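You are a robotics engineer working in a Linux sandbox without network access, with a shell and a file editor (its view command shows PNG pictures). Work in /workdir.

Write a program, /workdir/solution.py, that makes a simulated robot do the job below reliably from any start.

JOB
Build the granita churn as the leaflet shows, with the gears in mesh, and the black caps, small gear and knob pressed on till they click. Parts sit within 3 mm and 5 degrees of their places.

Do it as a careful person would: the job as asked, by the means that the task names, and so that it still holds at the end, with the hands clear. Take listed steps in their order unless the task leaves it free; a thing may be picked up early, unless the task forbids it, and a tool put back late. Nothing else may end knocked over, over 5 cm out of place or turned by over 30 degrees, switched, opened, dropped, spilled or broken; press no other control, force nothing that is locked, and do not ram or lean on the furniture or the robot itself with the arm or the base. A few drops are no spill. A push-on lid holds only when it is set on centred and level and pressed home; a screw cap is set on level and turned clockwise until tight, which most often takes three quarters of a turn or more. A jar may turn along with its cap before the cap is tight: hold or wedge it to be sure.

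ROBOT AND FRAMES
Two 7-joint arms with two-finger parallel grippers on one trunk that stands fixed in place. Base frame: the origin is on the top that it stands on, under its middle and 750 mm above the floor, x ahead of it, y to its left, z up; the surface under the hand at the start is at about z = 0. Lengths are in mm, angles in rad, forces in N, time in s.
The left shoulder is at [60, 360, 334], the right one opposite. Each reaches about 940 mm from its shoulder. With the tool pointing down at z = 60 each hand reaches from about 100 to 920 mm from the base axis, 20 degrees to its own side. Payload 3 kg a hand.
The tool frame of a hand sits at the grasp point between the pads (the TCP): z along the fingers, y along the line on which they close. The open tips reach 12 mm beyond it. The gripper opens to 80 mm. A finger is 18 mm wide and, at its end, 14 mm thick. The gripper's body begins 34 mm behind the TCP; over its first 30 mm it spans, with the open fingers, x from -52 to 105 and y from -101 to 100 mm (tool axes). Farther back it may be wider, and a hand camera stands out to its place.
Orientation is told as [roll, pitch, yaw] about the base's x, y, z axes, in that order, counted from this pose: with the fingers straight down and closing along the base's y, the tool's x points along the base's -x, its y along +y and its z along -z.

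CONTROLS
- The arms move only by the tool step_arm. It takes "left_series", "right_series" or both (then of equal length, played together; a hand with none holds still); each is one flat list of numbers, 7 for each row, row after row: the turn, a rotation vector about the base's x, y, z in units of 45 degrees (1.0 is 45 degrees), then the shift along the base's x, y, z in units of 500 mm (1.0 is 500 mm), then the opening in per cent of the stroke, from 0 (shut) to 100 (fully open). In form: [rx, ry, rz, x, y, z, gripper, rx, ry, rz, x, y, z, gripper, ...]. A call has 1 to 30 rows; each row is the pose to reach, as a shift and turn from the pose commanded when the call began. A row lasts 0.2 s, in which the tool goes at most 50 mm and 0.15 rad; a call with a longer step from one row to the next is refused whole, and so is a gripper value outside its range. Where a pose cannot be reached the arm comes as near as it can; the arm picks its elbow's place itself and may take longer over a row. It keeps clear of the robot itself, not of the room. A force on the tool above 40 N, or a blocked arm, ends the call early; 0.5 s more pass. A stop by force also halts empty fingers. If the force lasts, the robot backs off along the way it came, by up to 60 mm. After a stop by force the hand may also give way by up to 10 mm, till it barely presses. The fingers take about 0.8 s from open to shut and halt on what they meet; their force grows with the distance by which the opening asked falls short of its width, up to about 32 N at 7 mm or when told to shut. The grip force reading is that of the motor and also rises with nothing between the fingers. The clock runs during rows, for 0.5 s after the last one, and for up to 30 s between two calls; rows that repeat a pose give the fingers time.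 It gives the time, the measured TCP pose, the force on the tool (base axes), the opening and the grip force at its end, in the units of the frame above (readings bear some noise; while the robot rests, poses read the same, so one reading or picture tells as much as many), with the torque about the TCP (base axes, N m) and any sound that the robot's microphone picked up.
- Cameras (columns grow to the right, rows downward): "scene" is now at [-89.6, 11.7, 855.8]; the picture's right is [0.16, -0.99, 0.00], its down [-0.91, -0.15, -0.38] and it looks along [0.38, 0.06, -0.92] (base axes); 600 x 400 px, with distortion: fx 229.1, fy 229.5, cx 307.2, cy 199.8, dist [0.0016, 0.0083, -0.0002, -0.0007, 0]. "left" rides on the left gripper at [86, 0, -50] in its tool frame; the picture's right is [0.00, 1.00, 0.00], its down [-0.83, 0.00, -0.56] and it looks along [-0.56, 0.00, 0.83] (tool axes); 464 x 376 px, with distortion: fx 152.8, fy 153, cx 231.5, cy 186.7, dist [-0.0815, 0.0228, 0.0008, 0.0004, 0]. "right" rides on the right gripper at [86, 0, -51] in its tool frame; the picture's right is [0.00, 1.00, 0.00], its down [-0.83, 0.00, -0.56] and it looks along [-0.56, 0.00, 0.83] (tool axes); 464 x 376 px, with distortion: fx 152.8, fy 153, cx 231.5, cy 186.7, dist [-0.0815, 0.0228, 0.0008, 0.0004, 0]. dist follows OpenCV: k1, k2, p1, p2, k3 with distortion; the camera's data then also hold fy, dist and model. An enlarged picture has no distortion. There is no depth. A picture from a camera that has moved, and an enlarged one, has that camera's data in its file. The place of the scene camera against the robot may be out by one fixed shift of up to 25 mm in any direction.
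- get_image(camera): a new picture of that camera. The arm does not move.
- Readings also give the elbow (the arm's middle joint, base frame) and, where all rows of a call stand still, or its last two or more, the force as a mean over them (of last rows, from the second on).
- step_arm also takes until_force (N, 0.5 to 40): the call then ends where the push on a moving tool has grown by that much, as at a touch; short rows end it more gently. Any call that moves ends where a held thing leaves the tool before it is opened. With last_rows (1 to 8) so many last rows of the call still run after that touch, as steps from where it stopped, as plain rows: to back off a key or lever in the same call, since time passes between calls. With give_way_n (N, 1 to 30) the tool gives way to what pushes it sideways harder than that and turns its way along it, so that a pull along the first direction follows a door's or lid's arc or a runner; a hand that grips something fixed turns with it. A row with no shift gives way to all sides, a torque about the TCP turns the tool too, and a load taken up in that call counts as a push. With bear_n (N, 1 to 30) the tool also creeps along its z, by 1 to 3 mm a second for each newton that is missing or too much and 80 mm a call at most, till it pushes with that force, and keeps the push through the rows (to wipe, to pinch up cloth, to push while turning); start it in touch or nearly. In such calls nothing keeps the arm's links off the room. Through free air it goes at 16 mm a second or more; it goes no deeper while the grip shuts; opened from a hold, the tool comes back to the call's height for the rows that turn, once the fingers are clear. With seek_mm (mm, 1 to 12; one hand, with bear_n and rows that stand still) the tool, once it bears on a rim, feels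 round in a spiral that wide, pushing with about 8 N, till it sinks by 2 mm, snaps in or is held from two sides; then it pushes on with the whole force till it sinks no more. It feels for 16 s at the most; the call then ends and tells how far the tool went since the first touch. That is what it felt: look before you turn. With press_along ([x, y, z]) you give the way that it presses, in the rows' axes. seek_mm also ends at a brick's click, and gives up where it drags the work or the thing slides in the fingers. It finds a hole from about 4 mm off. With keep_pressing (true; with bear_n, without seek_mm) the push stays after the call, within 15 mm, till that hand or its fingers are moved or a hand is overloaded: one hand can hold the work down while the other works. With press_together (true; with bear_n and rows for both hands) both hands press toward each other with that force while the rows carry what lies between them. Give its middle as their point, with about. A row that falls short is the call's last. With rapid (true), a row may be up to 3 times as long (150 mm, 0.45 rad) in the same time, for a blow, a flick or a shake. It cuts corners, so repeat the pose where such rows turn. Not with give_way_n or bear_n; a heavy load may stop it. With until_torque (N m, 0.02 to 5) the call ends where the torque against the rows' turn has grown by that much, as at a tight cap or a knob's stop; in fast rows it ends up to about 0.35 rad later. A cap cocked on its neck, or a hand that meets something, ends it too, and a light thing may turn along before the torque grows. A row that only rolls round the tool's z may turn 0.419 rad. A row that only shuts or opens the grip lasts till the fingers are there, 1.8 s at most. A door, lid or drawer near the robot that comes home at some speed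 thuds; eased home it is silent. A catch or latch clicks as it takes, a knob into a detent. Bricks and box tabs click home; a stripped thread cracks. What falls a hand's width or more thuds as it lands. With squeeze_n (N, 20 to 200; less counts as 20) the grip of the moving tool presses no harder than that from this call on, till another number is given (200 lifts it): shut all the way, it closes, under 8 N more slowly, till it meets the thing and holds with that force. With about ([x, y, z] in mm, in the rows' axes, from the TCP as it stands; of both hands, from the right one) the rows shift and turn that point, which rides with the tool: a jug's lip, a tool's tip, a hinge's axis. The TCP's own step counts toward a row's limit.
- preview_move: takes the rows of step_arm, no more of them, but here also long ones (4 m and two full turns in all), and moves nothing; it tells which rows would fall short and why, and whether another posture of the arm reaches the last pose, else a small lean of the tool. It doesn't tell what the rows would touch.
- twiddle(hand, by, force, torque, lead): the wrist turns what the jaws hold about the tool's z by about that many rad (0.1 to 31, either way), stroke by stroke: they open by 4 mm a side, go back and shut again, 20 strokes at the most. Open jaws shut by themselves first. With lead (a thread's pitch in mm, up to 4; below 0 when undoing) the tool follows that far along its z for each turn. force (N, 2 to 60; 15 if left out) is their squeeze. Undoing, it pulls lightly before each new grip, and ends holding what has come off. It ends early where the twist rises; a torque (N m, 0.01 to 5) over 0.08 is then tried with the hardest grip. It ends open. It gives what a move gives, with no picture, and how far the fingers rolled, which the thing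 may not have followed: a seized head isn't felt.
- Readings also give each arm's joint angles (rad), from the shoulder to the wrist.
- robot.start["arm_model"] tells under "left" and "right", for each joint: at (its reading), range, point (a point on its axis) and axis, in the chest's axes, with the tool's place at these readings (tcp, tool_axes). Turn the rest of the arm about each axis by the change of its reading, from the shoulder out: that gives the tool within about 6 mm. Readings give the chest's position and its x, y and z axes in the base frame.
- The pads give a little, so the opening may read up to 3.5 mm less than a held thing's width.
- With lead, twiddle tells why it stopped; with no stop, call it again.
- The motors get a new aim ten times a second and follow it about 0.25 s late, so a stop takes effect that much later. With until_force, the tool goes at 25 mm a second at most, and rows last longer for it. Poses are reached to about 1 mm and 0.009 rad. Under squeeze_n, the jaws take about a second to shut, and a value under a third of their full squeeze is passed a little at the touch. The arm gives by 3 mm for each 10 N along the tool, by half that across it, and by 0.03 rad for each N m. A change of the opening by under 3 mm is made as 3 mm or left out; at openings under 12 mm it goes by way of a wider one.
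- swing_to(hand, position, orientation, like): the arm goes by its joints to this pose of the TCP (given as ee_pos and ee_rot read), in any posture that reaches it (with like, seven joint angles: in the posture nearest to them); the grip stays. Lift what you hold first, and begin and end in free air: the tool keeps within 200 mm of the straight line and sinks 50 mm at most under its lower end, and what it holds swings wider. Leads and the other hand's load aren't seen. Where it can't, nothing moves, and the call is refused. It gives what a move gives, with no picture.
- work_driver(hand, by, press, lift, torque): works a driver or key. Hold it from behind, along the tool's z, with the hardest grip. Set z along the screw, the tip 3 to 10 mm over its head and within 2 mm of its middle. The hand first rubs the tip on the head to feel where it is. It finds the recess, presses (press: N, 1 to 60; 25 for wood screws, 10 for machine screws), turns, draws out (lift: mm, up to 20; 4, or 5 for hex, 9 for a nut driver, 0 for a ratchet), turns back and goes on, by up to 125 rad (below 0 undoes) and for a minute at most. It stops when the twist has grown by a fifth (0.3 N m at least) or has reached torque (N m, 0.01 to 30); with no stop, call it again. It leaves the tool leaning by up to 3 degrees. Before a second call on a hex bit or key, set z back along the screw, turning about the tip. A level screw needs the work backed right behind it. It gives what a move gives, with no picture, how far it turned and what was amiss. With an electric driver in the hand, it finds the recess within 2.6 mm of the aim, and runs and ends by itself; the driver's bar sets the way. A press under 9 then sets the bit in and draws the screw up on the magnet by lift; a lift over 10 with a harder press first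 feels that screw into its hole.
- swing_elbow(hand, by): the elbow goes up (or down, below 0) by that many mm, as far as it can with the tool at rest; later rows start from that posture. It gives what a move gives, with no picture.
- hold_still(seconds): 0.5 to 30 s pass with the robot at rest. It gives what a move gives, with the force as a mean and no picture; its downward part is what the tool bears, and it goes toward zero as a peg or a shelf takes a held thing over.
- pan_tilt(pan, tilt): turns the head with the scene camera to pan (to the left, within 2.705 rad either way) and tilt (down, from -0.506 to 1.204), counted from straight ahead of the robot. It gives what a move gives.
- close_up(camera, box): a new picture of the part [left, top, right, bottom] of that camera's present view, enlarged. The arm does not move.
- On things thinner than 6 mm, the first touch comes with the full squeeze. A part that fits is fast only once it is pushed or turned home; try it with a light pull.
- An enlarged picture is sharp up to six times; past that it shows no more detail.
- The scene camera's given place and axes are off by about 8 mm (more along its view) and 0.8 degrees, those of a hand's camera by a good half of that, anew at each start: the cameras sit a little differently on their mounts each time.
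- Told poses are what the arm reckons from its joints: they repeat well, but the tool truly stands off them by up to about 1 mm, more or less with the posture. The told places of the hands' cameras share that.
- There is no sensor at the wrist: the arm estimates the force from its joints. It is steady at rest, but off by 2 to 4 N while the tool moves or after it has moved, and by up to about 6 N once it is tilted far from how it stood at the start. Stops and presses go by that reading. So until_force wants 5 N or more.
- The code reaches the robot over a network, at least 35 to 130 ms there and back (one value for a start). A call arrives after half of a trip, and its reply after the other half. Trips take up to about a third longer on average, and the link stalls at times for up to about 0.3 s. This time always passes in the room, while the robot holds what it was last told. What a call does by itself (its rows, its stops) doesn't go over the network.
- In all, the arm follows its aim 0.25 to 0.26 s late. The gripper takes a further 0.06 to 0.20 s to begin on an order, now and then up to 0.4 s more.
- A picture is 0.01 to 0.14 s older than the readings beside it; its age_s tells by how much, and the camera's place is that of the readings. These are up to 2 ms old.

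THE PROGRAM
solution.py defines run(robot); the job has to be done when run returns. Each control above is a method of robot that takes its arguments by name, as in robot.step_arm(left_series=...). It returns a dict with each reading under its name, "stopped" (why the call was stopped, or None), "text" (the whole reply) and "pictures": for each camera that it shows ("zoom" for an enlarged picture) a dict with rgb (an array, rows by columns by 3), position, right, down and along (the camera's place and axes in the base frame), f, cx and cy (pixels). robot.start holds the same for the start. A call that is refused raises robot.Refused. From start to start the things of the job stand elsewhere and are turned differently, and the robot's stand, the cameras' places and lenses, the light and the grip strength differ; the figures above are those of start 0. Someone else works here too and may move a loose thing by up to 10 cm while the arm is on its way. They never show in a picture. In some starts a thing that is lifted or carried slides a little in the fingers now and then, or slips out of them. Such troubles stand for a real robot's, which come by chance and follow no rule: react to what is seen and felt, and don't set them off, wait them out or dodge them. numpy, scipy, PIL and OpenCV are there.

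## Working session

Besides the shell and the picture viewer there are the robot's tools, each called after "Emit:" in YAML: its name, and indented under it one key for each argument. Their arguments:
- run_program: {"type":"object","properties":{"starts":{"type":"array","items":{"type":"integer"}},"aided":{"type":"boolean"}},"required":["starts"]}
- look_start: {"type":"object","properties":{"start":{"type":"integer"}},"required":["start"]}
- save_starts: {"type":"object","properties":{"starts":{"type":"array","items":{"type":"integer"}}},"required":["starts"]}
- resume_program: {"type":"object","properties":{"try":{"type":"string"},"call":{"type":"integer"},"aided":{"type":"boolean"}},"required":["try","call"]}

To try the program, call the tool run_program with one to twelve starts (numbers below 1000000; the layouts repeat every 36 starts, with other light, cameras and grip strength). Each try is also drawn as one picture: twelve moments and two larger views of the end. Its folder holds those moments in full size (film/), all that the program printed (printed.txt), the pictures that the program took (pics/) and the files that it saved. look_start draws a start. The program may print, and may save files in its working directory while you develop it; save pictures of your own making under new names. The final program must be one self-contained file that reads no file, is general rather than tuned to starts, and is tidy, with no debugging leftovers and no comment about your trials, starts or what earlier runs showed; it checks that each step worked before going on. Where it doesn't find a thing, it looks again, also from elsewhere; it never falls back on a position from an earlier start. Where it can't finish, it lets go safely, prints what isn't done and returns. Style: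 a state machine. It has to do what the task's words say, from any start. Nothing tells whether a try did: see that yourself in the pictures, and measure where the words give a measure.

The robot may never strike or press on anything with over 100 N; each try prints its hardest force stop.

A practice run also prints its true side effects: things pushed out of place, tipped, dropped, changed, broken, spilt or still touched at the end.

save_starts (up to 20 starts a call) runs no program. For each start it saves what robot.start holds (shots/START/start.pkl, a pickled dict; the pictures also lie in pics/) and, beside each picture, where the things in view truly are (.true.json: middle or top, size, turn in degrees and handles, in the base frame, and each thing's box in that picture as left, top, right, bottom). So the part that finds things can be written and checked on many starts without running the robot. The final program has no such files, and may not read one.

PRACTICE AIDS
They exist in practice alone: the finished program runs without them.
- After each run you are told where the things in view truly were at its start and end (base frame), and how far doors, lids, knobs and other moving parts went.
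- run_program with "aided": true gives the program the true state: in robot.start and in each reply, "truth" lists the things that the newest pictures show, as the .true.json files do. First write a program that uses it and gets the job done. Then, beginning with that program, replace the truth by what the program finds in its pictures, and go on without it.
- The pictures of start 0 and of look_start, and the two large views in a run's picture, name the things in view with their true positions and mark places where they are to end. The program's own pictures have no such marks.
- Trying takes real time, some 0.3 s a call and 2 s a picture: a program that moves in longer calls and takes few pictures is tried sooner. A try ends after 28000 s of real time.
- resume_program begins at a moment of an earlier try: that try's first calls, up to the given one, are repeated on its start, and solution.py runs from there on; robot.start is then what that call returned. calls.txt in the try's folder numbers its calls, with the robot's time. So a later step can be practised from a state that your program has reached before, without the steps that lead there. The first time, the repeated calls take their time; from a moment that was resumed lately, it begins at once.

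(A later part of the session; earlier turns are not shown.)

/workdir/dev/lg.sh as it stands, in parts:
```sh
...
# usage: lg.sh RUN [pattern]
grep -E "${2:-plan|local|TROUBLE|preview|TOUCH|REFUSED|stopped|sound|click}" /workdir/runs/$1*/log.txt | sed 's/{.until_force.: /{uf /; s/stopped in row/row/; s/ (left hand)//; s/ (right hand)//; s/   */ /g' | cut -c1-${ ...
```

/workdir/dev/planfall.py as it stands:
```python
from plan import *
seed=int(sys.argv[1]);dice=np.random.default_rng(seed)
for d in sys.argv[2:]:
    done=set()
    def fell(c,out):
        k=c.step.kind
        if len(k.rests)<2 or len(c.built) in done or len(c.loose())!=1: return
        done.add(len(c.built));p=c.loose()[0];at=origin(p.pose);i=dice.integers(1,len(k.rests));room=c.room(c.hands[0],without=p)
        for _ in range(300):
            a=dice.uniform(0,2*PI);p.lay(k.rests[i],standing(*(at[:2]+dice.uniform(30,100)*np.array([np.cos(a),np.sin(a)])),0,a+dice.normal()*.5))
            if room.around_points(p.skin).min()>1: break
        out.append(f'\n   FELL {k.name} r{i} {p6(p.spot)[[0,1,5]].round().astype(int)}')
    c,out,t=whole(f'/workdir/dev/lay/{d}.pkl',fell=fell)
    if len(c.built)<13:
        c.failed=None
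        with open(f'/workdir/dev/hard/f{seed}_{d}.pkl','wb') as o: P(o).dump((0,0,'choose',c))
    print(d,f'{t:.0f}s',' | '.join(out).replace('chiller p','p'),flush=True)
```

```bash
cd /workdir && tail -3 /tmp/r0.txt | cut -c1-300; grep "^6 \|^10 " /tmp/r0.txt | cut -c250-; for r in 040_start78 040_start82 040_start91 040_start93 040_start106; do echo $r $(grep -A22 "STATE tug" runs/$r/log.txt | grep "until_force.: 34" | sed 's/   */ /g'| cut -c1-60 | tr '\n' ';') $(tail -3 runs/$r/printed.txt | tr '\n' ' '); done; ls runs/040_start91
```

```text
12 26s chiller p r c4.1 g1.2 w66 l23/23 1s | can r c4.1 g2.5 w4 l0/0 2s | cap l c4.8 g1.2 w19 l23/23 2s | large gea>b0 r c2.8 g0.0 w50 l0/0 6s | knob>b0 r c10.2 g8.5 w33 l0/0 2s | knob r c4.0 g0.4 w18 l37/51 1s
13 19s can r c4.1 g2.5 w4 l0/0 1s | bridge>b0 l c7.8 g5.6 w8 l11/11 5s | cap l c4.3 g1.0 w19 l23/23 2s | knob r c3.8 g0.0 w18 l45/43 0s
14 30s chiller p>b0 r c3.6 g1.2 w20 l23/23 2s | can r c4.1 g2.5 w4 l0/0 2s | bridge>b0 l c7.5 g4.5 w30 l23/23 4s | large gea>b0 l c3.2 g1.2 w50 l23/23 7s | knob l c4.4 g0.4 w18 l37/51 1s
w19 l54/54 5s | TUG stand [-75.   0.] by chiller pack r g1.2 c2.5 16s | large gea>b0 r c4.0 g0.0 w50 l0/0 9s | TUG stand [  0. -75.] by chiller pack r g1.2 c15.0 12s | knob>b0 l c19.0 g11.8 w33 l54/54 2s | knob r c2.3 g0.0 w18 l45/43 0s
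 stand [ 0. 75.] by chiller pack r g1.2 c19.6 10s | knob>b0 r c22.8 g14.4 w18 skew-0.65 l54/54 2s | knob r c1.9 g0.0 w18 l45/43 0s
040_start78 777.2 step_ r (26, [-75.0, 0.0, 1.0], 0) {'until_force': 34;1006.9 step_ r (26, [0.0, -75.0, 1.0], 0) {'until_force': 34;1047.3 step_ r (15, [42.0, 0.0, 1.0], 0) {'until_force': 34}; The churn is built. real 888 cpu 252 MB 793
040_start82 276.5 step_ r (15, [36.4, -21.0, 1.0], 0) {'until_force': 3; 310.6 step_ r (15, [36.4, -21.0, 1.0], 0) {'until_force': 3; 342.9 step_ r (15, [36.4, 21.0, 1.0], 0) {'until_force': 34; 825.9 step_ r (15, [0.0, 42.0, 1.0], 0) {'until_force': 34}; carry: the right hand has lost its load The churn is built. real 684 cpu 125 MB 833
040_start91 658.2 step_ l (26, [-37.5, 65.0, 1.0], 0) {'until_force': 3; 709.9 step_ r (15, [0.0, 42.0, 1.0], 0) {'until_force': 34}; 754.4 step_ r (15, [-21.0, 36.4, 1.0], 0) {'until_force': 3; The churn is built. real 709 cpu 146 MB 969
040_start93 589.0 step_ r (15, [-42.0, 0.0, 1.0], 0) {'until_force': 34; grasp: the left hand was stopped on its way The churn is built. real 599 cpu 104 MB 862
040_start106 703.3 step_ r (26, [-65.0, 37.5, 1.0], 0) {'until_force': 3; The churn is built. real 603 cpu 99 MB 707
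calls.txt
ck
cloud.png
dbg
film
film.png
log.txt
pics
printed.txt
solution.py
views.pkl
```

```bash
cd /workdir/dev && tail -3 /tmp/r0.txt | cut -c1-300; (nice timeout 1500 python3 planfall.py 0 0 1 2 3 4 5 7 8 9 > /tmp/f0.txt 2>&1 &)
```

```text
13 19s can r c4.1 g2.5 w4 l0/0 1s | bridge>b0 l c7.8 g5.6 w8 l11/11 5s | cap l c4.3 g1.0 w19 l23/23 2s | knob r c3.8 g0.0 w18 l45/43 0s
14 30s chiller p>b0 r c3.6 g1.2 w20 l23/23 2s | can r c4.1 g2.5 w4 l0/0 2s | bridge>b0 l c7.5 g4.5 w30 l23/23 4s | large gea>b0 l c3.2 g1.2 w50 l23/23 7s | knob l c4.4 g0.4 w18 l37/51 1s
15 14s chiller p r c5.4 g1.8 w20 l11/11 2s | can r c4.1 g2.5 w4 l0/0 2s | large gea l c5.0 g1.0 w50 l23/23 3s | knob r c4.2 g0.4 w18 l37/51 0s
```

Emit:
run_program:
  starts: [101,66,139,94,123,130]
  aided: true

```text
start 101: the program ran to its end; ended at 927 s after 769 calls; force stops 0; side effects: none; picture: runs/044_start101/film.png
truly, at the start (base frame, mm): churn stand middle [363.0, -18.0, 82.0], turned -85.0 degrees; chiller pack middle [73.0, 130.0, 47.0], turned 20.0 degrees; chiller pack middle [268.0, 261.0, 47.0], turned 86.0 degrees; chiller pack middle [107.0, 227.0, 47.0], turned -173.0 degrees; chiller pack middle [416.0, 301.0, 47.0], turned -23.0 degrees; freezing can middle [357.0, 201.0, 53.0], turned 7.0 degrees; churn paddle middle [371.0, -219.0, 75.0], turned 93.0 degrees; can lid middle [171.0, 140.0, 14.0], turned -87.0 degrees; gear bridge middle [156.0, -23.0, 13.0], turned 46.0 degrees; large gear middle [47.0, -233.0, 13.0], turned 149.0 degrees; locking cap middle [260.0, -442.0, 9.0], turned -90.0 degrees; locking cap middle [179.0, -247.0, 9.0], turned -54.0 degrees; small gear middle [219.0, -174.0, 11.0], turned -130.0 degrees; crank knob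 middle [385.0, -400.0, 9.0], turned -152.0 degrees; leaflet middle [578.0, -33.0, 133.0], turned -90.0 degrees; press spindle middle [375.0, 385.0, 31.0], turned -90.0 degrees
truly, at the end (base frame, mm): churn stand middle [363.0, -18.0, 82.0], turned -85.0 degrees; chiller pack middle [420.0, -13.0, 59.0], turned -85.0 degrees; chiller pack middle [369.0, -75.0, 59.0], turned -176.0 degrees; chiller pack middle [360.0, 38.0, 59.0], turned -176.0 degrees; chiller pack middle [308.0, -22.0, 59.0], turned 94.0 degrees; freezing can middle [365.0, -17.0, 65.0], turned -3.0 degrees; churn paddle middle [365.0, -17.0, 91.0], turned -175.0 degrees; can lid middle [365.0, -18.0, 124.0], turned 127.0 degrees; gear bridge middle [365.0, -18.0, 153.0], turned -86.0 degrees; large gear middle [368.0, -54.0, 164.0], turned -76.0 degrees; locking cap middle [357.0, 66.0, 159.0], turned -10.0 degrees; locking cap middle [371.0, -103.0, 159.0], turned 67.0 degrees; small gear middle [365.0, -17.0, 162.0], turned -166.0 degrees; crank knob middle [353.0, -58.0, 180.0], turned 43.0 degrees
approach: the right arm found no clear way
approach: the right arm found no clear way
approach: the right arm found no clear way
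approach: the right arm found no clear way
carry: the left hand has lost its load
The churn is built.
real 580 cpu 92 MB 861

start 66: the program ran to its end; ended at 1045 s after 836 calls; force stops 0; side effects: none; picture: runs/044_start66/film.png
truly, at the start (base frame, mm): churn stand middle [405.0, -41.0, 82.0], turned -101.0 degrees; chiller pack middle [249.0, 340.0, 47.0], turned 160.0 degrees; chiller pack middle [312.0, 137.0, 47.0], turned 150.0 degrees; chiller pack middle [477.0, 244.0, 47.0], turned 133.0 degrees; chiller pack middle [309.0, 215.0, 47.0], turned 175.0 degrees; freezing can middle [424.0, 130.0, 53.0], turned 81.0 degrees; churn paddle middle [449.0, -237.0, 75.0], turned -90.0 degrees; can lid middle [126.0, 132.0, 14.0], turned 14.0 degrees; gear bridge middle [194.0, -17.0, 13.0], turned -38.0 degrees; large gear middle [328.0, -311.0, 13.0], turned -8.0 degrees; locking cap middle [284.0, -124.0, 9.0], turned -121.0 degrees; locking cap middle [105.0, -197.0, 9.0], turned -115.0 degrees; small gear middle [309.0, -392.0, 11.0], turned -36.0 degrees; crank knob middle [570.0, -281.0, 9.0], turned 8.0 degrees; leaflet middle [609.0, -14.0, 133.0], turned -90.0 degrees; granita pot middle [280.0, -615.0, 28.0], turned -90.0 degrees
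truly, at the end (base frame, mm): churn stand middle [405.0, -41.0, 82.0], turned -101.0 degrees; chiller pack middle [416.0, 15.0, 59.0], turned -10.0 degrees; chiller pack middle [350.0, -30.0, 59.0], turned -101.0 degrees; chiller pack middle [462.0, -51.0, 59.0], turned -101.0 degrees; chiller pack middle [395.0, -96.0, 59.0], turned 168.0 degrees; freezing can middle [406.0, -41.0, 65.0], turned -109.0 degrees; churn paddle middle [407.0, -42.0, 91.0], turned -11.0 degrees; can lid middle [406.0, -42.0, 124.0], turned -131.0 degrees; gear bridge middle [406.0, -41.0, 153.0], turned -101.0 degrees; large gear middle [400.0, -78.0, 164.0], turned -104.0 degrees; locking cap middle [421.0, 42.0, 159.0], turned -86.0 degrees; locking cap middle [390.0, -125.0, 159.0], turned 143.0 degrees; small gear middle [407.0, -42.0, 162.0], turned 148.0 degrees; crank knob middle [385.0, -74.0, 180.0], turned 85.0 degrees
carry: the right hand has lost its load
grasp: the large gear is not where it was
carry: the right hand has lost its load
set_down: the right hand has lost its load
The churn is built.
real 672 cpu 115 MB 966

start 139: the program ran to its end; ended at 1068 s after 804 calls; force stops 0; side effects: none; picture: runs/044_start139/film.png
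truly, at the start (base frame, mm): churn stand middle [388.0, -403.0, 82.0], turned -88.0 degrees; chiller pack middle [453.0, -39.0, 47.0], turned 83.0 degrees; chiller pack middle [209.0, -56.0, 47.0], turned 20.0 degrees; chiller pack middle [454.0, -122.0, 47.0], turned 24.0 degrees; chiller pack middle [360.0, -32.0, 47.0], turned -167.0 degrees; freezing can middle [418.0, -231.0, 53.0], turned 73.0 degrees; churn paddle middle [271.0, -764.0, 75.0], turned -15.0 degrees; can lid middle [176.0, -184.0, 14.0], turned -90.0 degrees; gear bridge middle [232.0, -387.0, 13.0], turned -78.0 degrees; large gear middle [350.0, -597.0, 13.0], turned 68.0 degrees; locking cap middle [153.0, -421.0, 9.0], turned -150.0 degrees; locking cap middle [460.0, -675.0, 9.0], turned 73.0 degrees; small gear middle [172.0, -640.0, 11.0], turned 104.0 degrees; crank knob middle [392.0, -678.0, 9.0], turned 110.0 degrees; pot lid middle [105.0, -965.0, 9.0], turned -90.0 degrees; pot lid middle [20.0, -965.0, 9.0], turned -90.0 degrees
truly, at the end (base frame, mm): churn stand middle [388.0, -368.0, 82.0], turned -83.0 degrees; chiller pack middle [383.0, -313.0, 59.0], turned -173.0 degrees; chiller pack middle [396.0, -425.0, 59.0], turned 7.0 degrees; chiller pack middle [334.0, -376.0, 59.0], turned -83.0 degrees; chiller pack middle [444.0, -362.0, 59.0], turned 96.0 degrees; freezing can middle [389.0, -370.0, 65.0], turned 5.0 degrees; can lid middle [390.0, -369.0, 124.0], turned -39.0 degrees; gear bridge middle [389.0, -368.0, 153.0], turned -84.0 degrees; large gear middle [350.0, -597.0, 13.0], turned 68.0 degrees; locking cap middle [379.0, -284.0, 159.0], turned -32.0 degrees; locking cap middle [399.0, -453.0, 159.0], turned 49.0 degrees; small gear middle [172.0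, -640.0, 11.0], turned 104.0 degrees; crank knob middle [392.0, -678.0, 9.0], turned 110.0 degrees
check: the stand is not where it was
check: the stand is not where it was
check: the stand is not where it was
check: the stand is not where it was
check: the stand is not where it was
check: the stand is not where it was
check: the stand is not where it was
Not done: cap, small gear, large gear, knob
real 689 cpu 121 MB 946

start 94: the program ran to its end; ended at 718 s after 616 calls; force stops 0; side effects: none; picture: runs/044_start94/film.png
truly, at the start (base frame, mm): churn stand middle [389.0, 13.0, 82.0], turned 13.0 degrees; chiller pack middle [466.0, 162.0, 47.0], turned 179.0 degrees; chiller pack middle [270.0, 346.0, 47.0], turned 49.0 degrees; chiller pack middle [414.0, 241.0, 47.0], turned -105.0 degrees; chiller pack middle [301.0, 190.0, 47.0], turned 43.0 degrees; freezing can middle [131.0, 16.0, 53.0], turned 160.0 degrees; churn paddle middle [428.0, -170.0, 75.0], turned 179.0 degrees; can lid middle [100.0, 175.0, 14.0], turned 109.0 degrees; gear bridge middle [234.0, 30.0, 13.0], turned -97.0 degrees; large gear middle [309.0, -293.0, 13.0], turned -106.0 degrees; locking cap middle [348.0, -188.0, 9.0], turned 163.0 degrees; locking cap middle [179.0, -193.0, 9.0], turned 43.0 degrees; small gear middle [261.0, -211.0, 11.0], turned -165.0 degrees; crank knob middle [456.0, -332.0, 9.0], turned 132.0 degrees; leaflet middle [623.0, 39.0, 133.0], turned -89.0 degrees; granita pot middle [280.0, -565.0, 28.0], turned -90.0 degrees
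truly, at the end (base frame, mm): churn stand middle [389.0, 13.0, 82.0], turned 13.0 degrees; chiller pack middle [402.0, -42.0, 59.0], turned 13.0 degrees; chiller pack middle [334.0, 1.0, 59.0], turned 102.0 degrees; chiller pack middle [444.0, 26.0, 59.0], turned 103.0 degrees; chiller pack middle [376.0, 68.0, 59.0], turned -168.0 degrees; freezing can middle [388.0, 12.0, 65.0], turned 53.0 degrees; churn paddle middle [388.0, 13.0, 91.0], turned -79.0 degrees; can lid middle [388.0, 13.0, 124.0], turned -176.0 degrees; gear bridge middle [389.0, 13.0, 153.0], turned 13.0 degrees; large gear middle [426.0, 22.0, 164.0], turned 10.0 degrees; locking cap middle [472.0, 32.0, 159.0], turned -125.0 degrees; locking cap middle [306.0, -6.0, 159.0], turned 160.0 degrees; small gear middle [388.0, 13.0, 162.0], turned 51.0 degrees; crank knob middle [428.0, 6.0, 180.0], turned 52.0 degrees
The churn is built.
real 479 cpu 66 MB 839

start 123: the program ran to its end; ended at 875 s after 686 calls; force stops 0; side effects: none; picture: runs/044_start123/film.png
truly, at the start (base frame, mm): churn stand middle [350.0, 25.0, 82.0], turned -87.0 degrees; chiller pack middle [497.0, 270.0, 47.0], turned 121.0 degrees; chiller pack middle [390.0, 309.0, 47.0], turned -179.0 degrees; chiller pack middle [343.0, 385.0, 47.0], turned 17.0 degrees; chiller pack middle [260.0, 308.0, 47.0], turned 107.0 degrees; freezing can middle [415.0, 190.0, 53.0], turned -90.0 degrees; churn paddle middle [123.0, -25.0, 75.0], turned 83.0 degrees; can lid middle [279.0, 190.0, 14.0], turned 6.0 degrees; gear bridge middle [232.0, -147.0, 13.0], turned -162.0 degrees; large gear middle [52.0, -166.0, 13.0], turned 158.0 degrees; locking cap middle [379.0, -148.0, 9.0], turned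 165.0 degrees; locking cap middle [474.0, -260.0, 9.0], turned 170.0 degrees; small gear middle [454.0, -199.0, 11.0], turned 120.0 degrees; crank knob middle [170.0, 169.0, 9.0], turned 16.0 degrees; leaflet middle [627.0, -50.0, 133.0], turned -91.0 degrees; press spindle middle [425.0, 435.0, 31.0], turned -90.0 degrees
truly, at the end (base frame, mm): churn stand middle [350.0, 25.0, 82.0], turned -87.0 degrees; chiller pack middle [294.0, 23.0, 59.0], turned 93.0 degrees; chiller pack middle [353.0, -32.0, 59.0], turned -178.0 degrees; chiller pack middle [407.0, 27.0, 59.0], turned -87.0 degrees; chiller pack middle [349.0, 81.0, 59.0], turned -177.0 degrees; freezing can middle [350.0, 24.0, 65.0], turned -116.0 degrees; churn paddle middle [350.0, 25.0, 91.0], turned 2.0 degrees; can lid middle [351.0, 25.0, 124.0], turned -51.0 degrees; gear bridge middle [351.0, 24.0, 153.0], turned -87.0 degrees; large gear middle [353.0, -13.0, 164.0], turned -89.0 degrees; locking cap middle [346.0, 110.0, 159.0], turned -70.0 degrees; locking cap middle [354.0, -60.0, 159.0], turned 94.0 degrees; small gear middle [350.0, 25.0, 162.0], turned -45.0 degrees; crank knob middle [337.0, -13.0, 180.0], turned 35.0 degrees
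carry: the left hand has lost its load
carry: the right hand has lost its load
carry: the left hand has lost its load
The churn is built.
real 534 cpu 69 MB 908

start 130: the program ran to its end; ended at 503 s after 381 calls; force stops 0; side effects: none; picture: runs/044_start130/film.png
truly, at the start (base frame, mm): churn stand middle [389.0, 13.0, 82.0], turned 13.0 degrees; chiller pack middle [466.0, 162.0, 47.0], turned 179.0 degrees; chiller pack middle [270.0, 346.0, 47.0], turned 49.0 degrees; chiller pack middle [414.0, 241.0, 47.0], turned -105.0 degrees; chiller pack middle [301.0, 190.0, 47.0], turned 43.0 degrees; freezing can middle [131.0, 16.0, 53.0], turned 160.0 degrees; churn paddle middle [428.0, -170.0, 75.0], turned 179.0 degrees; can lid middle [100.0, 175.0, 14.0], turned 109.0 degrees; gear bridge middle [234.0, 30.0, 13.0], turned -97.0 degrees; large gear middle [309.0, -293.0, 13.0], turned -106.0 degrees; locking cap middle [348.0, -188.0, 9.0], turned 163.0 degrees; locking cap middle [179.0, -193.0, 9.0], turned 43.0 degrees; small gear middle [261.0, -211.0, 11.0], turned -165.0 degrees; crank knob middle [456.0, -332.0, 9.0], turned 132.0 degrees; leaflet middle [623.0, 39.0, 133.0], turned -89.0 degrees
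truly, at the end (base frame, mm): churn stand middle [389.0, 13.0, 82.0], turned 13.0 degrees; chiller pack middle [401.0, -42.0, 59.0], turned 12.0 degrees; chiller pack middle [376.0, 69.0, 59.0], turned -168.0 degrees; chiller pack middle [358.0, 200.0, 47.0], turned -1.0 degrees; chiller pack middle [444.0, 27.0, 59.0], turned -77.0 degrees; freezing can middle [131.0, 16.0, 53.0], turned 160.0 degrees; churn paddle middle [428.0, -170.0, 75.0], turned 179.0 degrees; can lid middle [100.0, 175.0, 14.0], turned 109.0 degrees; gear bridge middle [234.0, 30.0, 13.0], turned -97.0 degrees; large gear middle [309.0, -293.0, 13.0], turned -106.0 degrees; locking cap middle [348.0, -188.0, 9.0], turned 163.0 degrees; locking cap middle [179.0, -193.0, 9.0], turned 43.0 degrees; small gear middle [261.0, -211.0, 11.0], turned -165.0 degrees; crank knob middle [456.0, -332.0, 9.0], turned 132.0 degrees
carry: the left hand has lost its load
carry: the right hand has lost its load
set_down: the left arm fell short of its pose
recover: the left arm fell short of its pose
recover: the left arm fell short of its pose
recover: the left arm fell short of its pose
recover: the left arm fell short of its pose
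recover: the left arm fell short of its pose
recover: the left arm fell short of its pose
recover: the left arm fell short of its pose
recover: the left arm fell short of its pose
recover: the left arm fell short of its pose
recover: the left arm fell short of its pose
recover: the left arm fell short of its pose
recover: the left arm fell short of its pose
recover: the left arm fell short of its pose
recover: the left arm fell short of its pose
recover: the left arm fell short of its pose
recover: the left arm fell short of its pose
give_up: the left arm fell short of its pose
Not done: chiller pack, can, paddle, lid, bridge, cap, cap, small gear, large gear, knob
real 327 cpu 51 MB 720
```

```bash
cd /workdir; for r in 101 66 123 130; do echo == $r; grep -B3 -A14 "TROUBLE.*lost" runs/044_start$r/log.txt | grep -E "left the tool|STATE carry|STATE set_down|NEW|TROUBLE" | sed 's/   */ /g; s/stopped in row/row/' | cut -c1-190; grep -E "identify|plan " runs/044_start$r/log.txt | grep -B1 -A2 identify | sed 's/   */ /g' | cut -c1-170; done
```

```text
== 101
 605.6 swing l -> [273.0, -171.4, 187.4] F [0.9, 0.7, 1.2] gap 0.0 stopped (left hand): the held thing left the tool {'heard': 'thud'}
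 605.6 TROUBLE the left hand has lost its load
 609.5 NEW locking cap [211.0, -369.0, 10.0] -106.0 90 was [[260, -442, 9], [179, -247, 9]]
 579.0 plan cap left cost 4.08 grasp 19 1.2 fetch 1.91 [ 180. -246. 16. 0. -23. -150.] bring 1.88 [ 370. -103. 166. 0. -23. 5.] cpu 4.6
 628.0 identify cap 2 0.68 (1, array([ 210.74, -368.3 , 0. , 0. , 0. , -14.1 ]))
 628.0 plan cap right cost 3.96 grasp 19 0.0 fetch 1.71 [ 218. -370. 16. -0. 45. -14.] bring 1.95 [ 375. -98. 167. -0. -45. -130.] cpu 3.0
 674.5 plan cap right cost 4.34 grasp 19 1.8 fetch 2.48 [ 262. -442. 17. 0. 34. -15.] bring 1.87 [358. 69. 167. 0. 34. 65.] cpu 3.2
== 66
 209.6 STATE carry 2 chiller pack calls 167
 212.4 step_ r (4, [0.7, 0.9, 94.2], 0) -> [477.6, 244.1, 217.1] F [1.1, 1.8, -0.7] gap 0.0 row 4 (right hand): the held thing left the tool 
 212.4 TROUBLE the right hand has lost its load
 862.1 swing r -> [535.7, -289.8, 198.6] F [0.2, 2.1, -1.8] gap 0.0 stopped (right hand): the held thing left the tool {'heard': 'thud'}
 862.1 TROUBLE the right hand has lost its load
 865.9 NEW crank knob [693.0, -378.0, 9.0] -55.0 87 was [[570, -281, 9]]
 911.1 TROUBLE the right hand has lost its load
 918.3 NEW crank knob [241.0, -142.0, 9.0] -149.0 87 was [[570, -281, 9], [693, -378, 9]]
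 194.6 plan chiller pack right cost 3.4 grasp 20 0.6 fetch 0.84 [478. 245. 89. -0. -11. -46.] bring 2.56 [460. -52. 100. 0. -11. 80.] cpu 0.4
 241.4 identify chiller pack 3 0.77 (0, array([476.7 , 245.23, 0. , 0. , 0. , 135.15]))
 241.4 plan chiller pack right cost 3.39 grasp 20 0.6 fetch 0.83 [476. 246. 89. 0. -11. -45.] bring 2.56 [460. -52. 100. 0. -11. 80.] cpu 0.5
 288.6 plan chiller pack right cost 7.4 grasp 20 1.8 fetch 5.82 [230. 346. 89. 0. -11. 160.] bring 1.58 [ 250. 83. 89. 0. -11. -120.] cpu 1.3
--
 756.6 plan large gear left cost 0.99 grasp 50 0.0 fetch 0.58 [ 328. -312. 13. 0. 0. -9.] bring 0.41 [ 400. -79. 163. 0. 0. -105.] cpu 1.3
 791.6 identify large gear 3 0.79 (0, array([ 298.63, -260.65, 0. , 0. , 0. , -92.43]))
 791.6 plan large gear left cost 0.78 grasp 50 0.0 fetch 0.37 [ 299. -261. 13. 0. 0. -8.] bring 0.41 [ 400. -79. 163. 0. 0. -105.] cpu 0.6
 838.1 plan knob right cost 15.56 grasp 33 9.7 fetch 12.55 [ 569. -282. 16. -0. -23. 95.] bring 2.71 [239. 40. 16. 0. -23. -0.] cpu 1.8
 878.6 identify knob 3 0.7 (0, array([ 691.55, -376.84, 0. , 0. , 0. , 31.78]))
 878.6 plan knob right cost 11.58 grasp 18 7.7 fetch 9.21 [ 690. -378. 16. -0. 46. -148.] bring 2.37 [ 239. -138. 16. 0. 46. 120.] cpu 1.6
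 934.4 identify knob 3 0.59 (0, array([ 240.43, -141.81, 0. , 0. , 0. , -61.35]))
 934.4 plan knob left cost 3.13 grasp 18 0.0 fetch 1.32 [ 242. -146. 16. 0. 45. -61.] bring 1.51 [389. -80. 184. 0. -43. 125.] cpu 0.2
== 123
 211.4 STATE carry 2 chiller pack calls 165
 212.9 step_ l (3, [0.0, 0.0, 34.9], 0) -> [343.4, 385.8, 123.6] F [0.6, -1.4, -1.8] gap 0.0 row 3 (left hand): the held thing left the tool 
 212.9 TROUBLE the left hand has lost its load
 219.1 NEW chiller pack [351.0, 387.0, 47.0] 24.0 0 was [[343, 385, 47], [260, 308, 47], [294, 23, 59], [353, -32, 59]]
 298.8 STATE carry 3 chiller pack calls 232
 300.3 step_ r (3, [0.0, 0.0, 35.5], 0) -> [265.0, 290.2, 124.5] F [-0.8, -0.3, 0.5] gap 0.0 row 3 (right hand): the held thing left the tool 
 300.3 TROUBLE the right hand has lost its load
 312.3 NEW chiller pack [266.0, 289.0, 47.0] 111.0 0 was 
 549.5 STATE carry 7 bridge calls 424
 551.0 step_ l (3, [0.0, 0.0, 34.2], 0) -> [230.4, -147.1, 47.9] F [1.0, 0.9, -1.9] gap 0.0 row 3 (left hand): the held thing left the tool 
 551.0 TROUBLE the left hand has lost its load
 558.7 NEW gear bridge [234.0, -151.0, 13.0] -156.0 0 was [[232, -147, 13]]
 194.8 plan chiller pack left cost 3.85 grasp 20 0.5 fetch 1.61 [343. 386. 89. 0. 11. 16.] bring 1.93 [406. 27. 100. 0. 11. -87.] cpu 0.8
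 236.8 identify chiller pack 3 0.8 (0, array([351.32, 387.02, 0. , 0. , 0. , 24.75]))
 236.8 plan chiller pack left cost 3.41 grasp 20 0.5 fetch 1.48 [352. 387. 89. 0. 11. 25.] bring 1.93 [406. 27. 100. 0. 11. -87.] cpu 0.8
 282.8 plan chiller pack right cost 5.43 grasp 20 1.8 fetch 2.49 [265. 288. 89. 0. -11. 108.] bring 2.64 [ 368. 82. 101. 0. -11. -177.] cpu 0.7
 339.8 identify chiller pack 3 0.69 (0, array([265.88, 288.59, 0. , 0. , 0. , 112.04]))
 339.8 plan chiller pack right cost 4.71 grasp 20 1.8 fetch 2.07 [274. 270. 89. -0. -11. 112.] bring 2.64 [ 368. 82. 101. 0. -11. -177.] cpu 0.7
 391.8 plan can right cost 2.63 grasp 4 0.0 fetch 0.07 [454. 180. 90. 0. 0. 75.] bring 2.56 [380. -2. 101. 0. 0. 48.] cpu 0.5
--
 530.2 plan bridge left cost 1.66 grasp 30 0.0 fetch 0.14 [ 230. -148. 13. 0. 0. -161.] bring 1.22 [350. 23. 153. 0. 0. -87.] cpu 0.2
 575.3 identify bridge 3 0.9 (0, array([ 233.61, -150.27, 0. , 0. , 0. , -156.07]))
 575.3 plan bridge left cost 1.35 grasp 30 0.0 fetch 0.13 [ 232. -151. 13. 0. 0. -156.] bring 1.22 [350. 23. 153. 0. 0. -87.] cpu 0.2
 612.5 plan cap left cost 2.84 grasp 19 0.6 fetch 0.82 [ 472. -259. 15. -0. -11. 15.] bring 2.02 [354. -60. 165. 0. -11. -57.] cpu 1.3
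== 130
 167.0 STATE carry 1 chiller pack calls 129
 170.1 step_ l (4, [0.8, -0.6, 94.8], 0) -> [415.1, 238.0, 220.6] F [-2.8, 0.2, 0.3] gap 50.2 row 4 (left hand): the held thing left the tool {'heard': 'thud'}
 170.1 TROUBLE the left hand has lost its load
 174.7 NEW chiller pack [350.0, 265.0, 10.0] -123.0 90 was [[270, 346, 47], [414, 241, 47], [301, 190, 47], [401, -42, 59]]
 358.8 STATE carry 3 chiller pack calls 269
 361.7 step_ r (4, [0.5, 0.2, 95.3], 0) -> [321.0, 201.2, 217.7] F [2.3, -0.3, 0.6] gap 4.1 row 4 (right hand): the held thing left the tool 
 361.7 TROUBLE the right hand has lost its load
 365.7 NEW chiller pack [376.0, 144.0, 33.0] -136.0 90 was 
 156.1 plan chiller pack left cost 3.38 grasp 66 1.2 fetch 1.24 [415. 238. 90. 0. 23. -17.] bring 2.14 [ 442. 25. 102. 0. 23. -168.] cpu 0.7
 191.8 identify chiller pack 3 0.91 (1, array([350.18, 263.91, 0. , 0. , 0. , 145.91]))
 191.8 plan chiller pack left cost 3.45 grasp 66 1.2 fetch 1.31 [300. 188. 90. -0. 23. -48.] bring 2.14 [ 442. 25. 102. 0. 23. -168.] cpu 0.5
 236.2 plan chiller pack right cost 3.83 grasp 66 2.2 fetch 2.43 [272. 345. 95. 0. 46. -41.] bring 1.1 [375. 71. 107. 0. 46. 102.] cpu 1.0
--
 344.1 plan chiller pack right cost 3.43 grasp 66 1.2 fetch 1.28 [321. 201. 90. 0. 23. 30.] bring 1.84 [334. 1. 102. 0. 23. 13.] cpu 0.2
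 384.3 identify chiller pack 3 0.89 (2, array([374.55, 143.91, 0. , 0. , 0. , -46.26]))
 384.3 plan chiller pack right cost 7.18 grasp 20 5.5 fetch 6.48 [375. 144. 58. 0. 0. 134.] bring 0.7 [320. 220. 58. 0. 0. 150.] cpu 4.6
 414.7 plan chiller pack left cost 7.41 grasp 20 0.8 fetch 1.83 [348. 204. 54. 0. 36. -30.] bring 5.28 [339. 200. 79. 0. -54. 0.] cpu 0.9
```

```bash
cd /workdir && sed 's/   */ /g' runs/044_start130/log.txt | awk '$1>=414.7' | cut -c1-420 | head -44; sed 's/   */ /g' runs/044_start130/log.txt | grep "plan \|NEW" | awk '$1>236 && $1<345' | cut -c1-200; echo; sed 's/   */ /g' runs/044_start66/log.txt | awk '$1>=886 && $1<=912' | cut -c1-220
```

```text
 414.7 step_ r (4, [0.7, -0.3, 95.4], 29) -> [319.4, 219.7, 188.1] F [-1.1, -1.0, -0.8] gap 28.8 
 414.7 STATE choose 3 chiller pack calls 307
 414.7 plan chiller pack left cost 7.41 grasp 20 0.8 fetch 1.83 [348. 204. 54. 0. 36. -30.] bring 5.28 [339. 200. 79. 0. -54. 0.] cpu 0.9
 414.7 STATE approach 3 chiller pack calls 307
 418.0 swing r -> [565.6, -245.7, 443.1] F [-0.6, -0.2, 0.3] gap 28.8 
 420.1 swing r -> [278.9, -559.9, 600.3] F [-0.8, -0.5, 0.0] gap 28.8 
 421.9 swing l -> [416.7, 363.3, 409.4] F [-4.6, -2.2, -0.7] gap 74.9 
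 423.8 swing l -> [347.6, 203.0, 183.6] F [-3.3, -1.3, 0.0] gap 74.9 
 425.9 step_ l (1, [0.0, 0.0, 0.0], 80) -> [347.3, 204.1, 184.0] F [-3.6, -1.3, -0.8] gap 79.9 
 425.9 NEW chiller pack [322.0, 220.0, 33.0] -17.0 90 was 
 425.9 settle [ 1.98 -1.06 -1. ] at [321.19 218.1 -31. ] 0.96
 425.9 STATE grasp 3 chiller pack calls 314
 427.6 step_ l (1, [0.0, 0.0, 0.0], 32) -> [347.3, 204.1, 184.0] F [-3.5, -1.4, -0.6] gap 31.7 
 429.0 step_ l (4, [1.3, -2.5, -95.0], 32) -> [349.4, 201.7, 87.8] F [-4.5, -1.1, 0.4] gap 31.7 
 429.0 settle [0.22 0.58 0.11] at [321.67 218.48 -30.89] 0.93
 430.9 step_ l (5, [-0.3, 0.4, -28.8], 32) {'until_force': 8.0} -> [349.2, 201.6, 59.6] F [-4.4, -2.0, 3.0] gap 31.7 
 432.0 step_ l (2, [-0.1, 0.5, -5.6], 32) -> [348.8, 203.0, 55.0] F [-3.3, -0.9, 0.8] gap 31.7 
 433.0 step_ l (1, [0.0, 0.0, 0.0], 0) -> [348.8, 202.9, 55.0] F [-3.4, -0.5, 1.2] gap 19.7 
 433.0 fit fit_load [ 0.83 -0.55 -0.53 -0.33 0.3 -0.04] 0.91
 433.0 STATE carry 3 chiller pack calls 321
 434.4 step_ l (3, [0.0, 0.0, 34.0], 0) -> [348.7, 202.5, 88.4] F [-3.0, -1.2, -0.5] gap 19.7 
 435.8 step_ l (4, [-1.0, 1.5, 95.6], 0) -> [347.1, 204.2, 184.1] F [-4.6, 0.0, -1.0] gap 19.7 
 435.8 fit fit_load [ 0.28 -0.28 -0.02 -0.44 -0.67 0.09] 0.96
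 438.4 swing l -> [430.7, 210.5, 238.1] F [-1.9, 0.2, -3.9] gap 19.7 
 441.4 swing l -> [422.8, 157.8, 284.5] F [0.0, 1.6, -5.1] gap 19.7 
 441.4 REFUSED swing_to it found no way there; nothing moved [339. 200. 209.] [-0.1 -0.76 0.81 3. -2.19 0.09 -3.36]
 448.3 step_ l (30, [-33.4, -4.7, -20.5], 0) -> [389.3, 153.4, 264.6] F [-0.4, 1.6, -4.2] gap 19.7 
 455.1 step_ l (30, [-39.4, 31.1, -43.2], 0) -> [350.0, 183.9, 220.7] F [0.0, -0.4, -4.9] gap 19.7 
 455.1 preview left hand would fall short: row 8 (row 8: the arm would meet the robot's body; short by 6.0 mm and 0.07 rad; no clear posture reaches the last pose from here; it does with the tool turned by [-0.157, 0.0, -0.209] rad about the base axes)
 455.1 REFUSED swing_to it found no way there; nothing moved [339. 200. 209.] [-0.1 -0.76 0.81 3. -2.19 0.09 -3.36]
 458.8 step_ l (12, [-10.9, 16.1, -11.7], 0) -> [339.7, 198.6, 209.9] F [0.1, 1.1, -4.6] gap 19.7 
 458.8 STATE set_down 3 chiller pack calls 334
 458.8 fit fit_load [ 0.11 -0.08 -0.02 -0.42 -0.43 0.13] 1.0
 460.6 step_ l (4, [-1.8, 1.8, -97.0], 0) -> [338.0, 200.1, 113.3] F [0.6, 0.5, -4.5] gap 19.7 
 462.4 step_ l (6, [-0.0, -0.0, -30.0], 0) {'until_force': 7.0} -> [338.2, 200.5, 83.2] F [-0.9, -0.1, -3.2] gap 19.7 
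 464.3 step_ l (6, [-0.0, -0.0, -7.0], 0) {'until_force': 5} -> [337.6, 200.7, 79.6] F [-0.5, 0.7, -3.0] gap 19.7 stopped in row 6 (left hand): TOUCH 
 465.3 step_ l (1, [0.0, 0.0, 0.0], 29) -> [337.6, 200.7, 79.5] F [-0.3, 1.1, -4.3] gap 28.8 
 466.5 step_ l (3, [0.0, 0.0, 34.5], 29) -> [337.2, 200.9, 114.2] F [-1.7, -0.8, -4.2] gap 28.8 
 468.3 step_ l (4, [1.9, -0.9, 94.8], 29) -> [339.1, 199.7, 198.2] F [1.8, -0.1, -2.4] gap 28.8 {'left hand out of reach, approached as far as the arm can': "row 4 (row 4: the arm would meet the robot's body; short by 10.0 mm and 0.0 rad)"}
 468.3 TROUBLE the left arm fell short of its pose
 468.3 STATE recover 3 chiller pack calls 341
 469.1 step_ l (1, [0.0, 0.0, 0.0], 29) -> [339.2, 199.7, 198.1] F [1.6, 0.0, -2.3] gap 28.8 
 470.0 step_ l (1, [-0.1, 0.3, 10.9], 29) -> [339.3, 199.7, 198.2] F [1.6, 0.3, -2.3] gap 28.8 {'left hand out of reach, approached as far as the arm can': "row 1 (row 1: the arm would meet the robot's body; short by 11.0 mm and 0.0 rad)"}
 470.0 TROUBLE the left arm fell short of its pose
 236.2 plan chiller pack right cost 3.83 grasp 66 2.2 fetch 2.43 [272. 345. 95. 0. 46. -41.] bring 1.1 [375. 71. 107. 0. 46. 102.] cpu 1.0
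 285.3 NEW chiller pack [376.0, 69.0, 59.0] -168.0 0 was 
 288.0 plan chiller pack left cost 10.67 grasp 66 6.7 fetch 8.11 [349. 265. 16. 0. -23. -34.] bring 2.26 [325. 203. 48. -0. 67. 30.] cpu 1.7
 344.1 plan chiller pack right cost 3.43 grasp 66 1.2 fetch 1.28 [321. 201. 90. 0. 23. 30.] bring 1.84 [334. 1. 102. 0. 23. 13.] cpu 0.2

 888.3 swing r -> [690.2, -377.9, 145.9] F [0.0, 2.0, -0.9] gap 79.8 
 888.3 settle [ 0.92 -1.95 -0.28] at [ 693.35 -378.01 31.5 ] 0.65
 888.3 STATE grasp 12 knob calls 717
 889.9 step_ r (1, [0.0, 0.0, 0.0], 30) -> [690.2, -377.9, 145.7] F [0.0, 1.9, -1.0] gap 29.5 
 891.3 step_ r (4, [1.6, -1.1, -94.7], 30) -> [691.4, -378.5, 50.7] F [-0.8, 1.4, -0.5] gap 29.5 
 891.3 settle [0.08 0.45 0.05] at [ 693.18 -377.59 31.55] 0.64
 893.2 step_ r (5, [0.2, -0.1, -29.7], 30) {'until_force': 8.0} -> [691.6, -379.0, 21.2] F [0.3, 3.2, -0.8] gap 29.5 
 894.2 step_ r (2, [-0.0, 0.4, -5.2], 30) -> [691.6, -378.1, 16.3] F [-0.4, 3.1, -0.6] gap 29.5 
 895.4 step_ r (1, [0.0, 0.0, 0.0], 0) -> [691.6, -378.2, 16.2] F [-0.5, 3.1, -0.5] gap 16.9 
 895.4 fit fit_load [-0.35 0.03 0.43 0.09 0.89 -0.03] 0.97
 895.4 STATE carry 12 knob calls 724
 896.7 step_ r (3, [0.0, 0.0, 34.8], 0) -> [691.3, -378.3, 50.9] F [0.1, 1.1, -0.7] gap 16.9 
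 898.1 step_ r (4, [-1.3, 0.5, 95.1], 0) -> [689.8, -378.3, 145.6] F [0.3, 1.5, -1.7] gap 16.9 
 898.1 fit fit_load [-0.12 -0.02 0.04 0.02 0.23 -0. ] 0.87
 898.1 fit fit_load [-0.11 -0.01 0.07 0.05 0.35 -0.01] 0.94
 898.1 fit fit_load [ 1.65 -0.02 -1.69 0.01 -0.69 0. ] 0.79
 898.1 fit fit_load [-0.2 -0.02 -0.25 0.02 0.39 0. ] 0.6
 898.1 fit fit_load [-0.2 -0.01 -0.4 -0.02 0.47 0.01] 0.62
 898.1 fit fit_load [-0.32 0.01 -0.46 -0.08 0.54 0.01] 0.65
 903.6 swing r -> [446.4, -397.7, 84.0] F [1.5, 1.6, -0.5] gap 16.7 
 905.5 swing r -> [404.3, -81.0, 270.4] F [-0.2, 0.9, 0.4] gap 16.2 
 907.5 swing r -> [239.2, -138.6, 146.0] F [-1.7, 2.1, 1.1] gap 16.2 
 907.5 STATE set_down 12 knob calls 731
 907.5 HELD off crank knob [ 2.5 -3.6 2. ] tilt 87 92
 907.5 fit fit_load [-0.36 -0.01 -0.4 -0.02 -0.46 0.01] 0.27
 907.5 fit fit_load [-0.32 0. 0.23 0.08 -1.08 -0.02] 0.92
 907.5 fit fit_load [-0.42 0.01 -0.45 -0.05 -0.47 0.01] 0.3
 907.5 fit fit_load [-0.47 -0.01 -0.52 -0.03 -0.55 0.01] 0.32
 907.5 fit fit_load [ 0.6 -0.11 0.83 0.18 0.56 0.03] 0.36
 907.5 fit fit_load [-0.01 -0.13 0.28 0.2 -0.08 0.05] 0.42
 909.2 step_ r (4, [-2.5, 4.3, -94.3], 0) -> [236.4, -134.5, 51.7] F [-1.2, 0.5, 1.2] gap 16.2 
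 911.1 step_ r (6, [-0.0, -0.0, -30.0], 0) {'until_force': 7.0} -> [236.2, -132.7, 31.0] F [-2.4, 5.8, 7.0] gap 0.0 stopped in row 6 (right hand): TOUCH 
 911.1 TROUBLE the right hand has lost its load
 911.1 STATE recover 12 knob calls 734
```

```bash
cd /workdir && n=$(grep -n "TROUBLE" runs/044_start139/log.txt | head -1 | cut -d: -f1); sed -n "$((n-10)),$((n+34))p" runs/044_start139/log.txt | sed 's/   */ /g' | cut -c1-200; cat /tmp/f0.txt | cut -c1-400
```

```text
 726.3 step_ l (4, [0.0, 0.0, 37.0], 0) -> [376.1, -282.8, 217.0] F [0.9, -0.7, -0.6] gap 0.0 
 727.4 step_ l (2, [0.1, -0.4, 35.3], 0) -> [376.5, -283.3, 252.3] F [-0.1, -0.6, -2.6] gap 0.0 
 727.4 STATE check 9 cap calls 573
 728.9 step_ l (1, [0.0, 0.0, 0.0], 80) -> [376.1, -283.4, 252.1] F [-0.1, -0.6, -2.5] gap 80.1 
 729.7 swing l -> [376.5, -282.8, 260.1] F [0.3, -1.4, -1.0] gap 80.1 
 732.1 swing l -> [376.6, -283.0, 259.6] F [0.7, -0.5, 0.1] gap 80.1 
 732.1 edges 359
 732.1 fit sight_stand [-4.04 1.44 0. 0. 0. -0.8 ] 0.6
 732.1 fit sight_stand [-1.72 -1.08 0.03 0. 0. 0.35] 0.59
 732.1 fit sight_stand [ 0.02 -0.52 0.02 0. 0. 0.5 ] 0.59
 732.1 TROUBLE the stand is not where it was
 732.1 STATE recover 9 cap calls 580
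 734.1 step_ l (1, [0.0, 0.0, 0.0], 28) -> [376.5, -282.7, 259.7] F [0.5, -0.4, 0.0] gap 27.9 
 734.1 STATE seek_stand 9 cap calls 581
 735.5 step_ r (1, [0.0, 0.0, 0.0], 80) -> [280.0, -559.6, 599.6] F [-0.7, -1.3, 1.0] gap 80.1 
 737.4 swing l -> [555.9, 207.3, 524.4] F [1.0, -2.6, 0.9] gap 27.9 
 739.3 swing l -> [260.1, 490.3, 619.6] F [1.1, -1.2, -1.1] gap 27.9 
 741.1 swing r -> [386.8, -369.9, 379.6] F [-0.6, -0.6, 0.7] gap 80.1 
 743.5 swing r -> [386.5, -369.7, 379.5] F [1.0, -1.6, 0.1] gap 80.1 
 747.5 swing r -> [386.7, -369.5, 379.5] F [-0.5, -1.4, 0.4] gap 80.1 
 747.5 cand stand [(0.41, 0, [389, -368, 97]), (0.2, 0, [384, -331, 96])]
 747.5 edges 367
 747.5 fit sight_stand [-0.07 0.14 -0.04 0. 0. 0. ] 0.97
 747.5 STATE resume 9 cap calls 590
 747.5 STATE check 9 cap calls 590
 749.7 step_ l (1, [0.0, 0.0, 0.0], 80) -> [260.0, 490.4, 619.5] F [1.0, -1.0, -0.4] gap 79.8 
 752.9 swing r -> [279.8, -559.9, 599.6] F [0.3, -1.4, 1.2] gap 80.1 
 755.6 swing l -> [554.4, 207.6, 524.2] F [0.3, -0.9, 0.1] gap 79.8 
 757.7 swing l -> [378.3, -279.4, 260.2] F [0.3, -0.9, 0.6] gap 79.8 
 760.8 swing l -> [379.6, -280.0, 260.2] F [0.2, -1.1, -1.9] gap 79.8 
 760.8 edges 337
 760.8 fit sight_stand [ 2.87 -0.95 0.05 0. 0. -0.41] 0.75
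 760.8 fit <genexpr> [ 0.44 0.25 -0.38 0. 0. 0. ] 0.28
 760.8 fit <genexpr> [ 0.2 0.16 -0.15 0. 0. 0. ] 0.49
 760.8 fit <genexpr> [-0.11 -0.01 -0.08 -0.18 0.27 -0. ] 0.49
 760.8 fit <genexpr> [-0.08 0.24 -0.45 -0.27 0.32 0. ] 0.48
 760.8 local cap [-84.49 2.16 152.99 0.41 -0.69 -15. ] merit 1 mine [ 380.7 -286.3 162. ] true [379.0, -284.0, 159.0] yaw -34.0 tilt 0 z [150.0, 168.0]
 760.8 STATE push_home 9 cap calls 599
 766.5 swing l -> [381.4, -285.7, 252.9] F [0.1, -0.6, -1.6] gap 79.8 
 768.1 step_ l (1, [0.0, 0.0, 0.0], 0) -> [381.2, -285.7, 252.8] F [-0.2, 0.5, -0.9] gap 0.0 
 770.0 step_ l (7, [-0.4, -0.7, -65.0], 0) -> [380.7, -286.7, 187.4] F [1.6, -0.1, 0.1] gap 0.0 
 774.9 step_ l (20, [-0.0, -0.0, -24.0], 0) {'until_force': 30} -> [381.2, -287.2, 180.3] F [1.4, -1.4, 1.6] gap 0.0 stopped in row 20 (left hand): TOUCH 
 776.2 step_ l (4, [0.0, 0.0, 37.5], 0) -> [380.5, -286.8, 217.3] F [0.4, -0.6, -0.7] gap 0.0 
 777.3 step_ l (2, [0.3, 0.4, 35.5], 0) -> [381.0, -286.7, 252.8] F [0.1, 0.0, -0.1] gap 0.0 
 777.3 STATE check 9 cap calls 606
0 70s 
   FELL pack r2 [150 220 100] | p>b2 r c7.8 g6.7 w20 l23/23 6s | p>b0 r c3.9 g0.0 w20 l45/45 4s | p l c4.1 g1.2 w66 l23/23 1s | 
   FELL can r1 [ 445  184 -133] | TUG stand [-21. -36.] by pack l g0.0 c3.9 4s | can>b0 l c5.5 g0.3 w4 l36/54 2s | can l c4.4 g3.5 w4 l23/23 3s | 
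   FELL paddle r1 [ 534 -175   -9] | TRIM paddle 16s | TRIM paddle 16s | TRIM paddle 15s
1 212s 
   FELL pack r2 [158 131 -37] | p>b0 r c3.7 g0.8 w20 l36/54 2s | 
   FELL can r1 [ 366  196 -169] | can>b0 r c4.7 g0.0 w4 l45/45 5s | can r c4.1 g2.5 w4 l0/0 2s | 
   FELL paddle r1 [ 415 -285  -93] | paddle r c4.5 g0.3 w10 l54/36 1s | bridge>b0 l c8.7 g6.8 w8 l34/34 4s | 
   FELL cap r2 [ 394 -365  -14] | cap>b2 l c0.9 g0.3 w19 l36/36 5s | cap>b2 l c0.7 g0.3 w19 l36/36 6s | cap>b2 l c0.6 g0.3 w19 l36/36 6s | cap>b2 l c0.7 g0.3 w19 l36/36 6s | cap>b2 l c0.6 g0.3 w19 l36/36 6s | cap>b2 l c0.7 g0.3 w19 l36/36 6s | cap>b2 l c0.6 g0.3 w19 l36/36 6s | cap>b2 l c0.7 g0.3 w19 l36/36 6s | cap>b2 l c0.6 g0.3 w19 l36/36 6s | cap>b2 l c0.7 g0.3 w19 l36/36 6s | cap>b2 l c0.6 g0
2 55s p r c4.1 g0.7 w66 l11/11 1s | 
   FELL pack r1 [636 190  55] | p>b1 r c9.4 g5.5 w66 l0/0 6s | p>b0 r c6.5 g0.0 w66 l45/45 4s | 
   FELL can r1 [342 138 108] | TRIM can 14s | TRIM can 14s | TRIM can 15s
3 3s 
   FELL pack r1 [ 118  198 -138] | TRIM pack 0s | TRIM pack 0s | TRIM pack 0s
4 43s 
   FELL pack r2 [ 83 133  17] | p>b0 r c3.2 g0.3 w20 l36/54 6s | p r c4.3 g1.2 w66 l23/23 1s | 
   FELL can r1 [392 197  40] | TRIM can 11s | TRIM can 11s | TRIM can 11s
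5 51s p r c4.1 g0.6 w20 l11/11 3s | 
   FELL pack r1 [209 227 -81] | p>b1 r c8.2 g6.5 w66 l23/23 13s | p>b1 r c2.1 g0.3 w66 l36/36 2s | p>b0 r c4.1 g0.0 w66 l45/45 2s | 
   FELL can r1 [489 310  74] | TRIM can 10s | TRIM can 10s | TRIM can 10s
7 35s 
   FELL pack r1 [363 156 -84] | p>b1 l c8.7 g5.5 w66 l0/0 4s | p>b0 l c3.1 g0.3 w66 l36/54 1s | 
   FELL can r1 [ 343  -46 -105] | TRIM can 8s | TRIM can 8s | TRIM can 8s
8 3s 
   FELL pack r1 [ 136  292 -128] | TRIM pack 0s | TRIM pack 0s | TRIM pack 0s
9 9s 
   FELL pack r2 [142 -30 -82] | p>b0 l c5.7 g0.8 w20 l36/54 4s | p l c4.3 g1.2 w66 l23/23 1s | 
   FELL can r1 [636 335  -7] | TRIM can 0s | TRIM can 0s | TRIM can 0s
```

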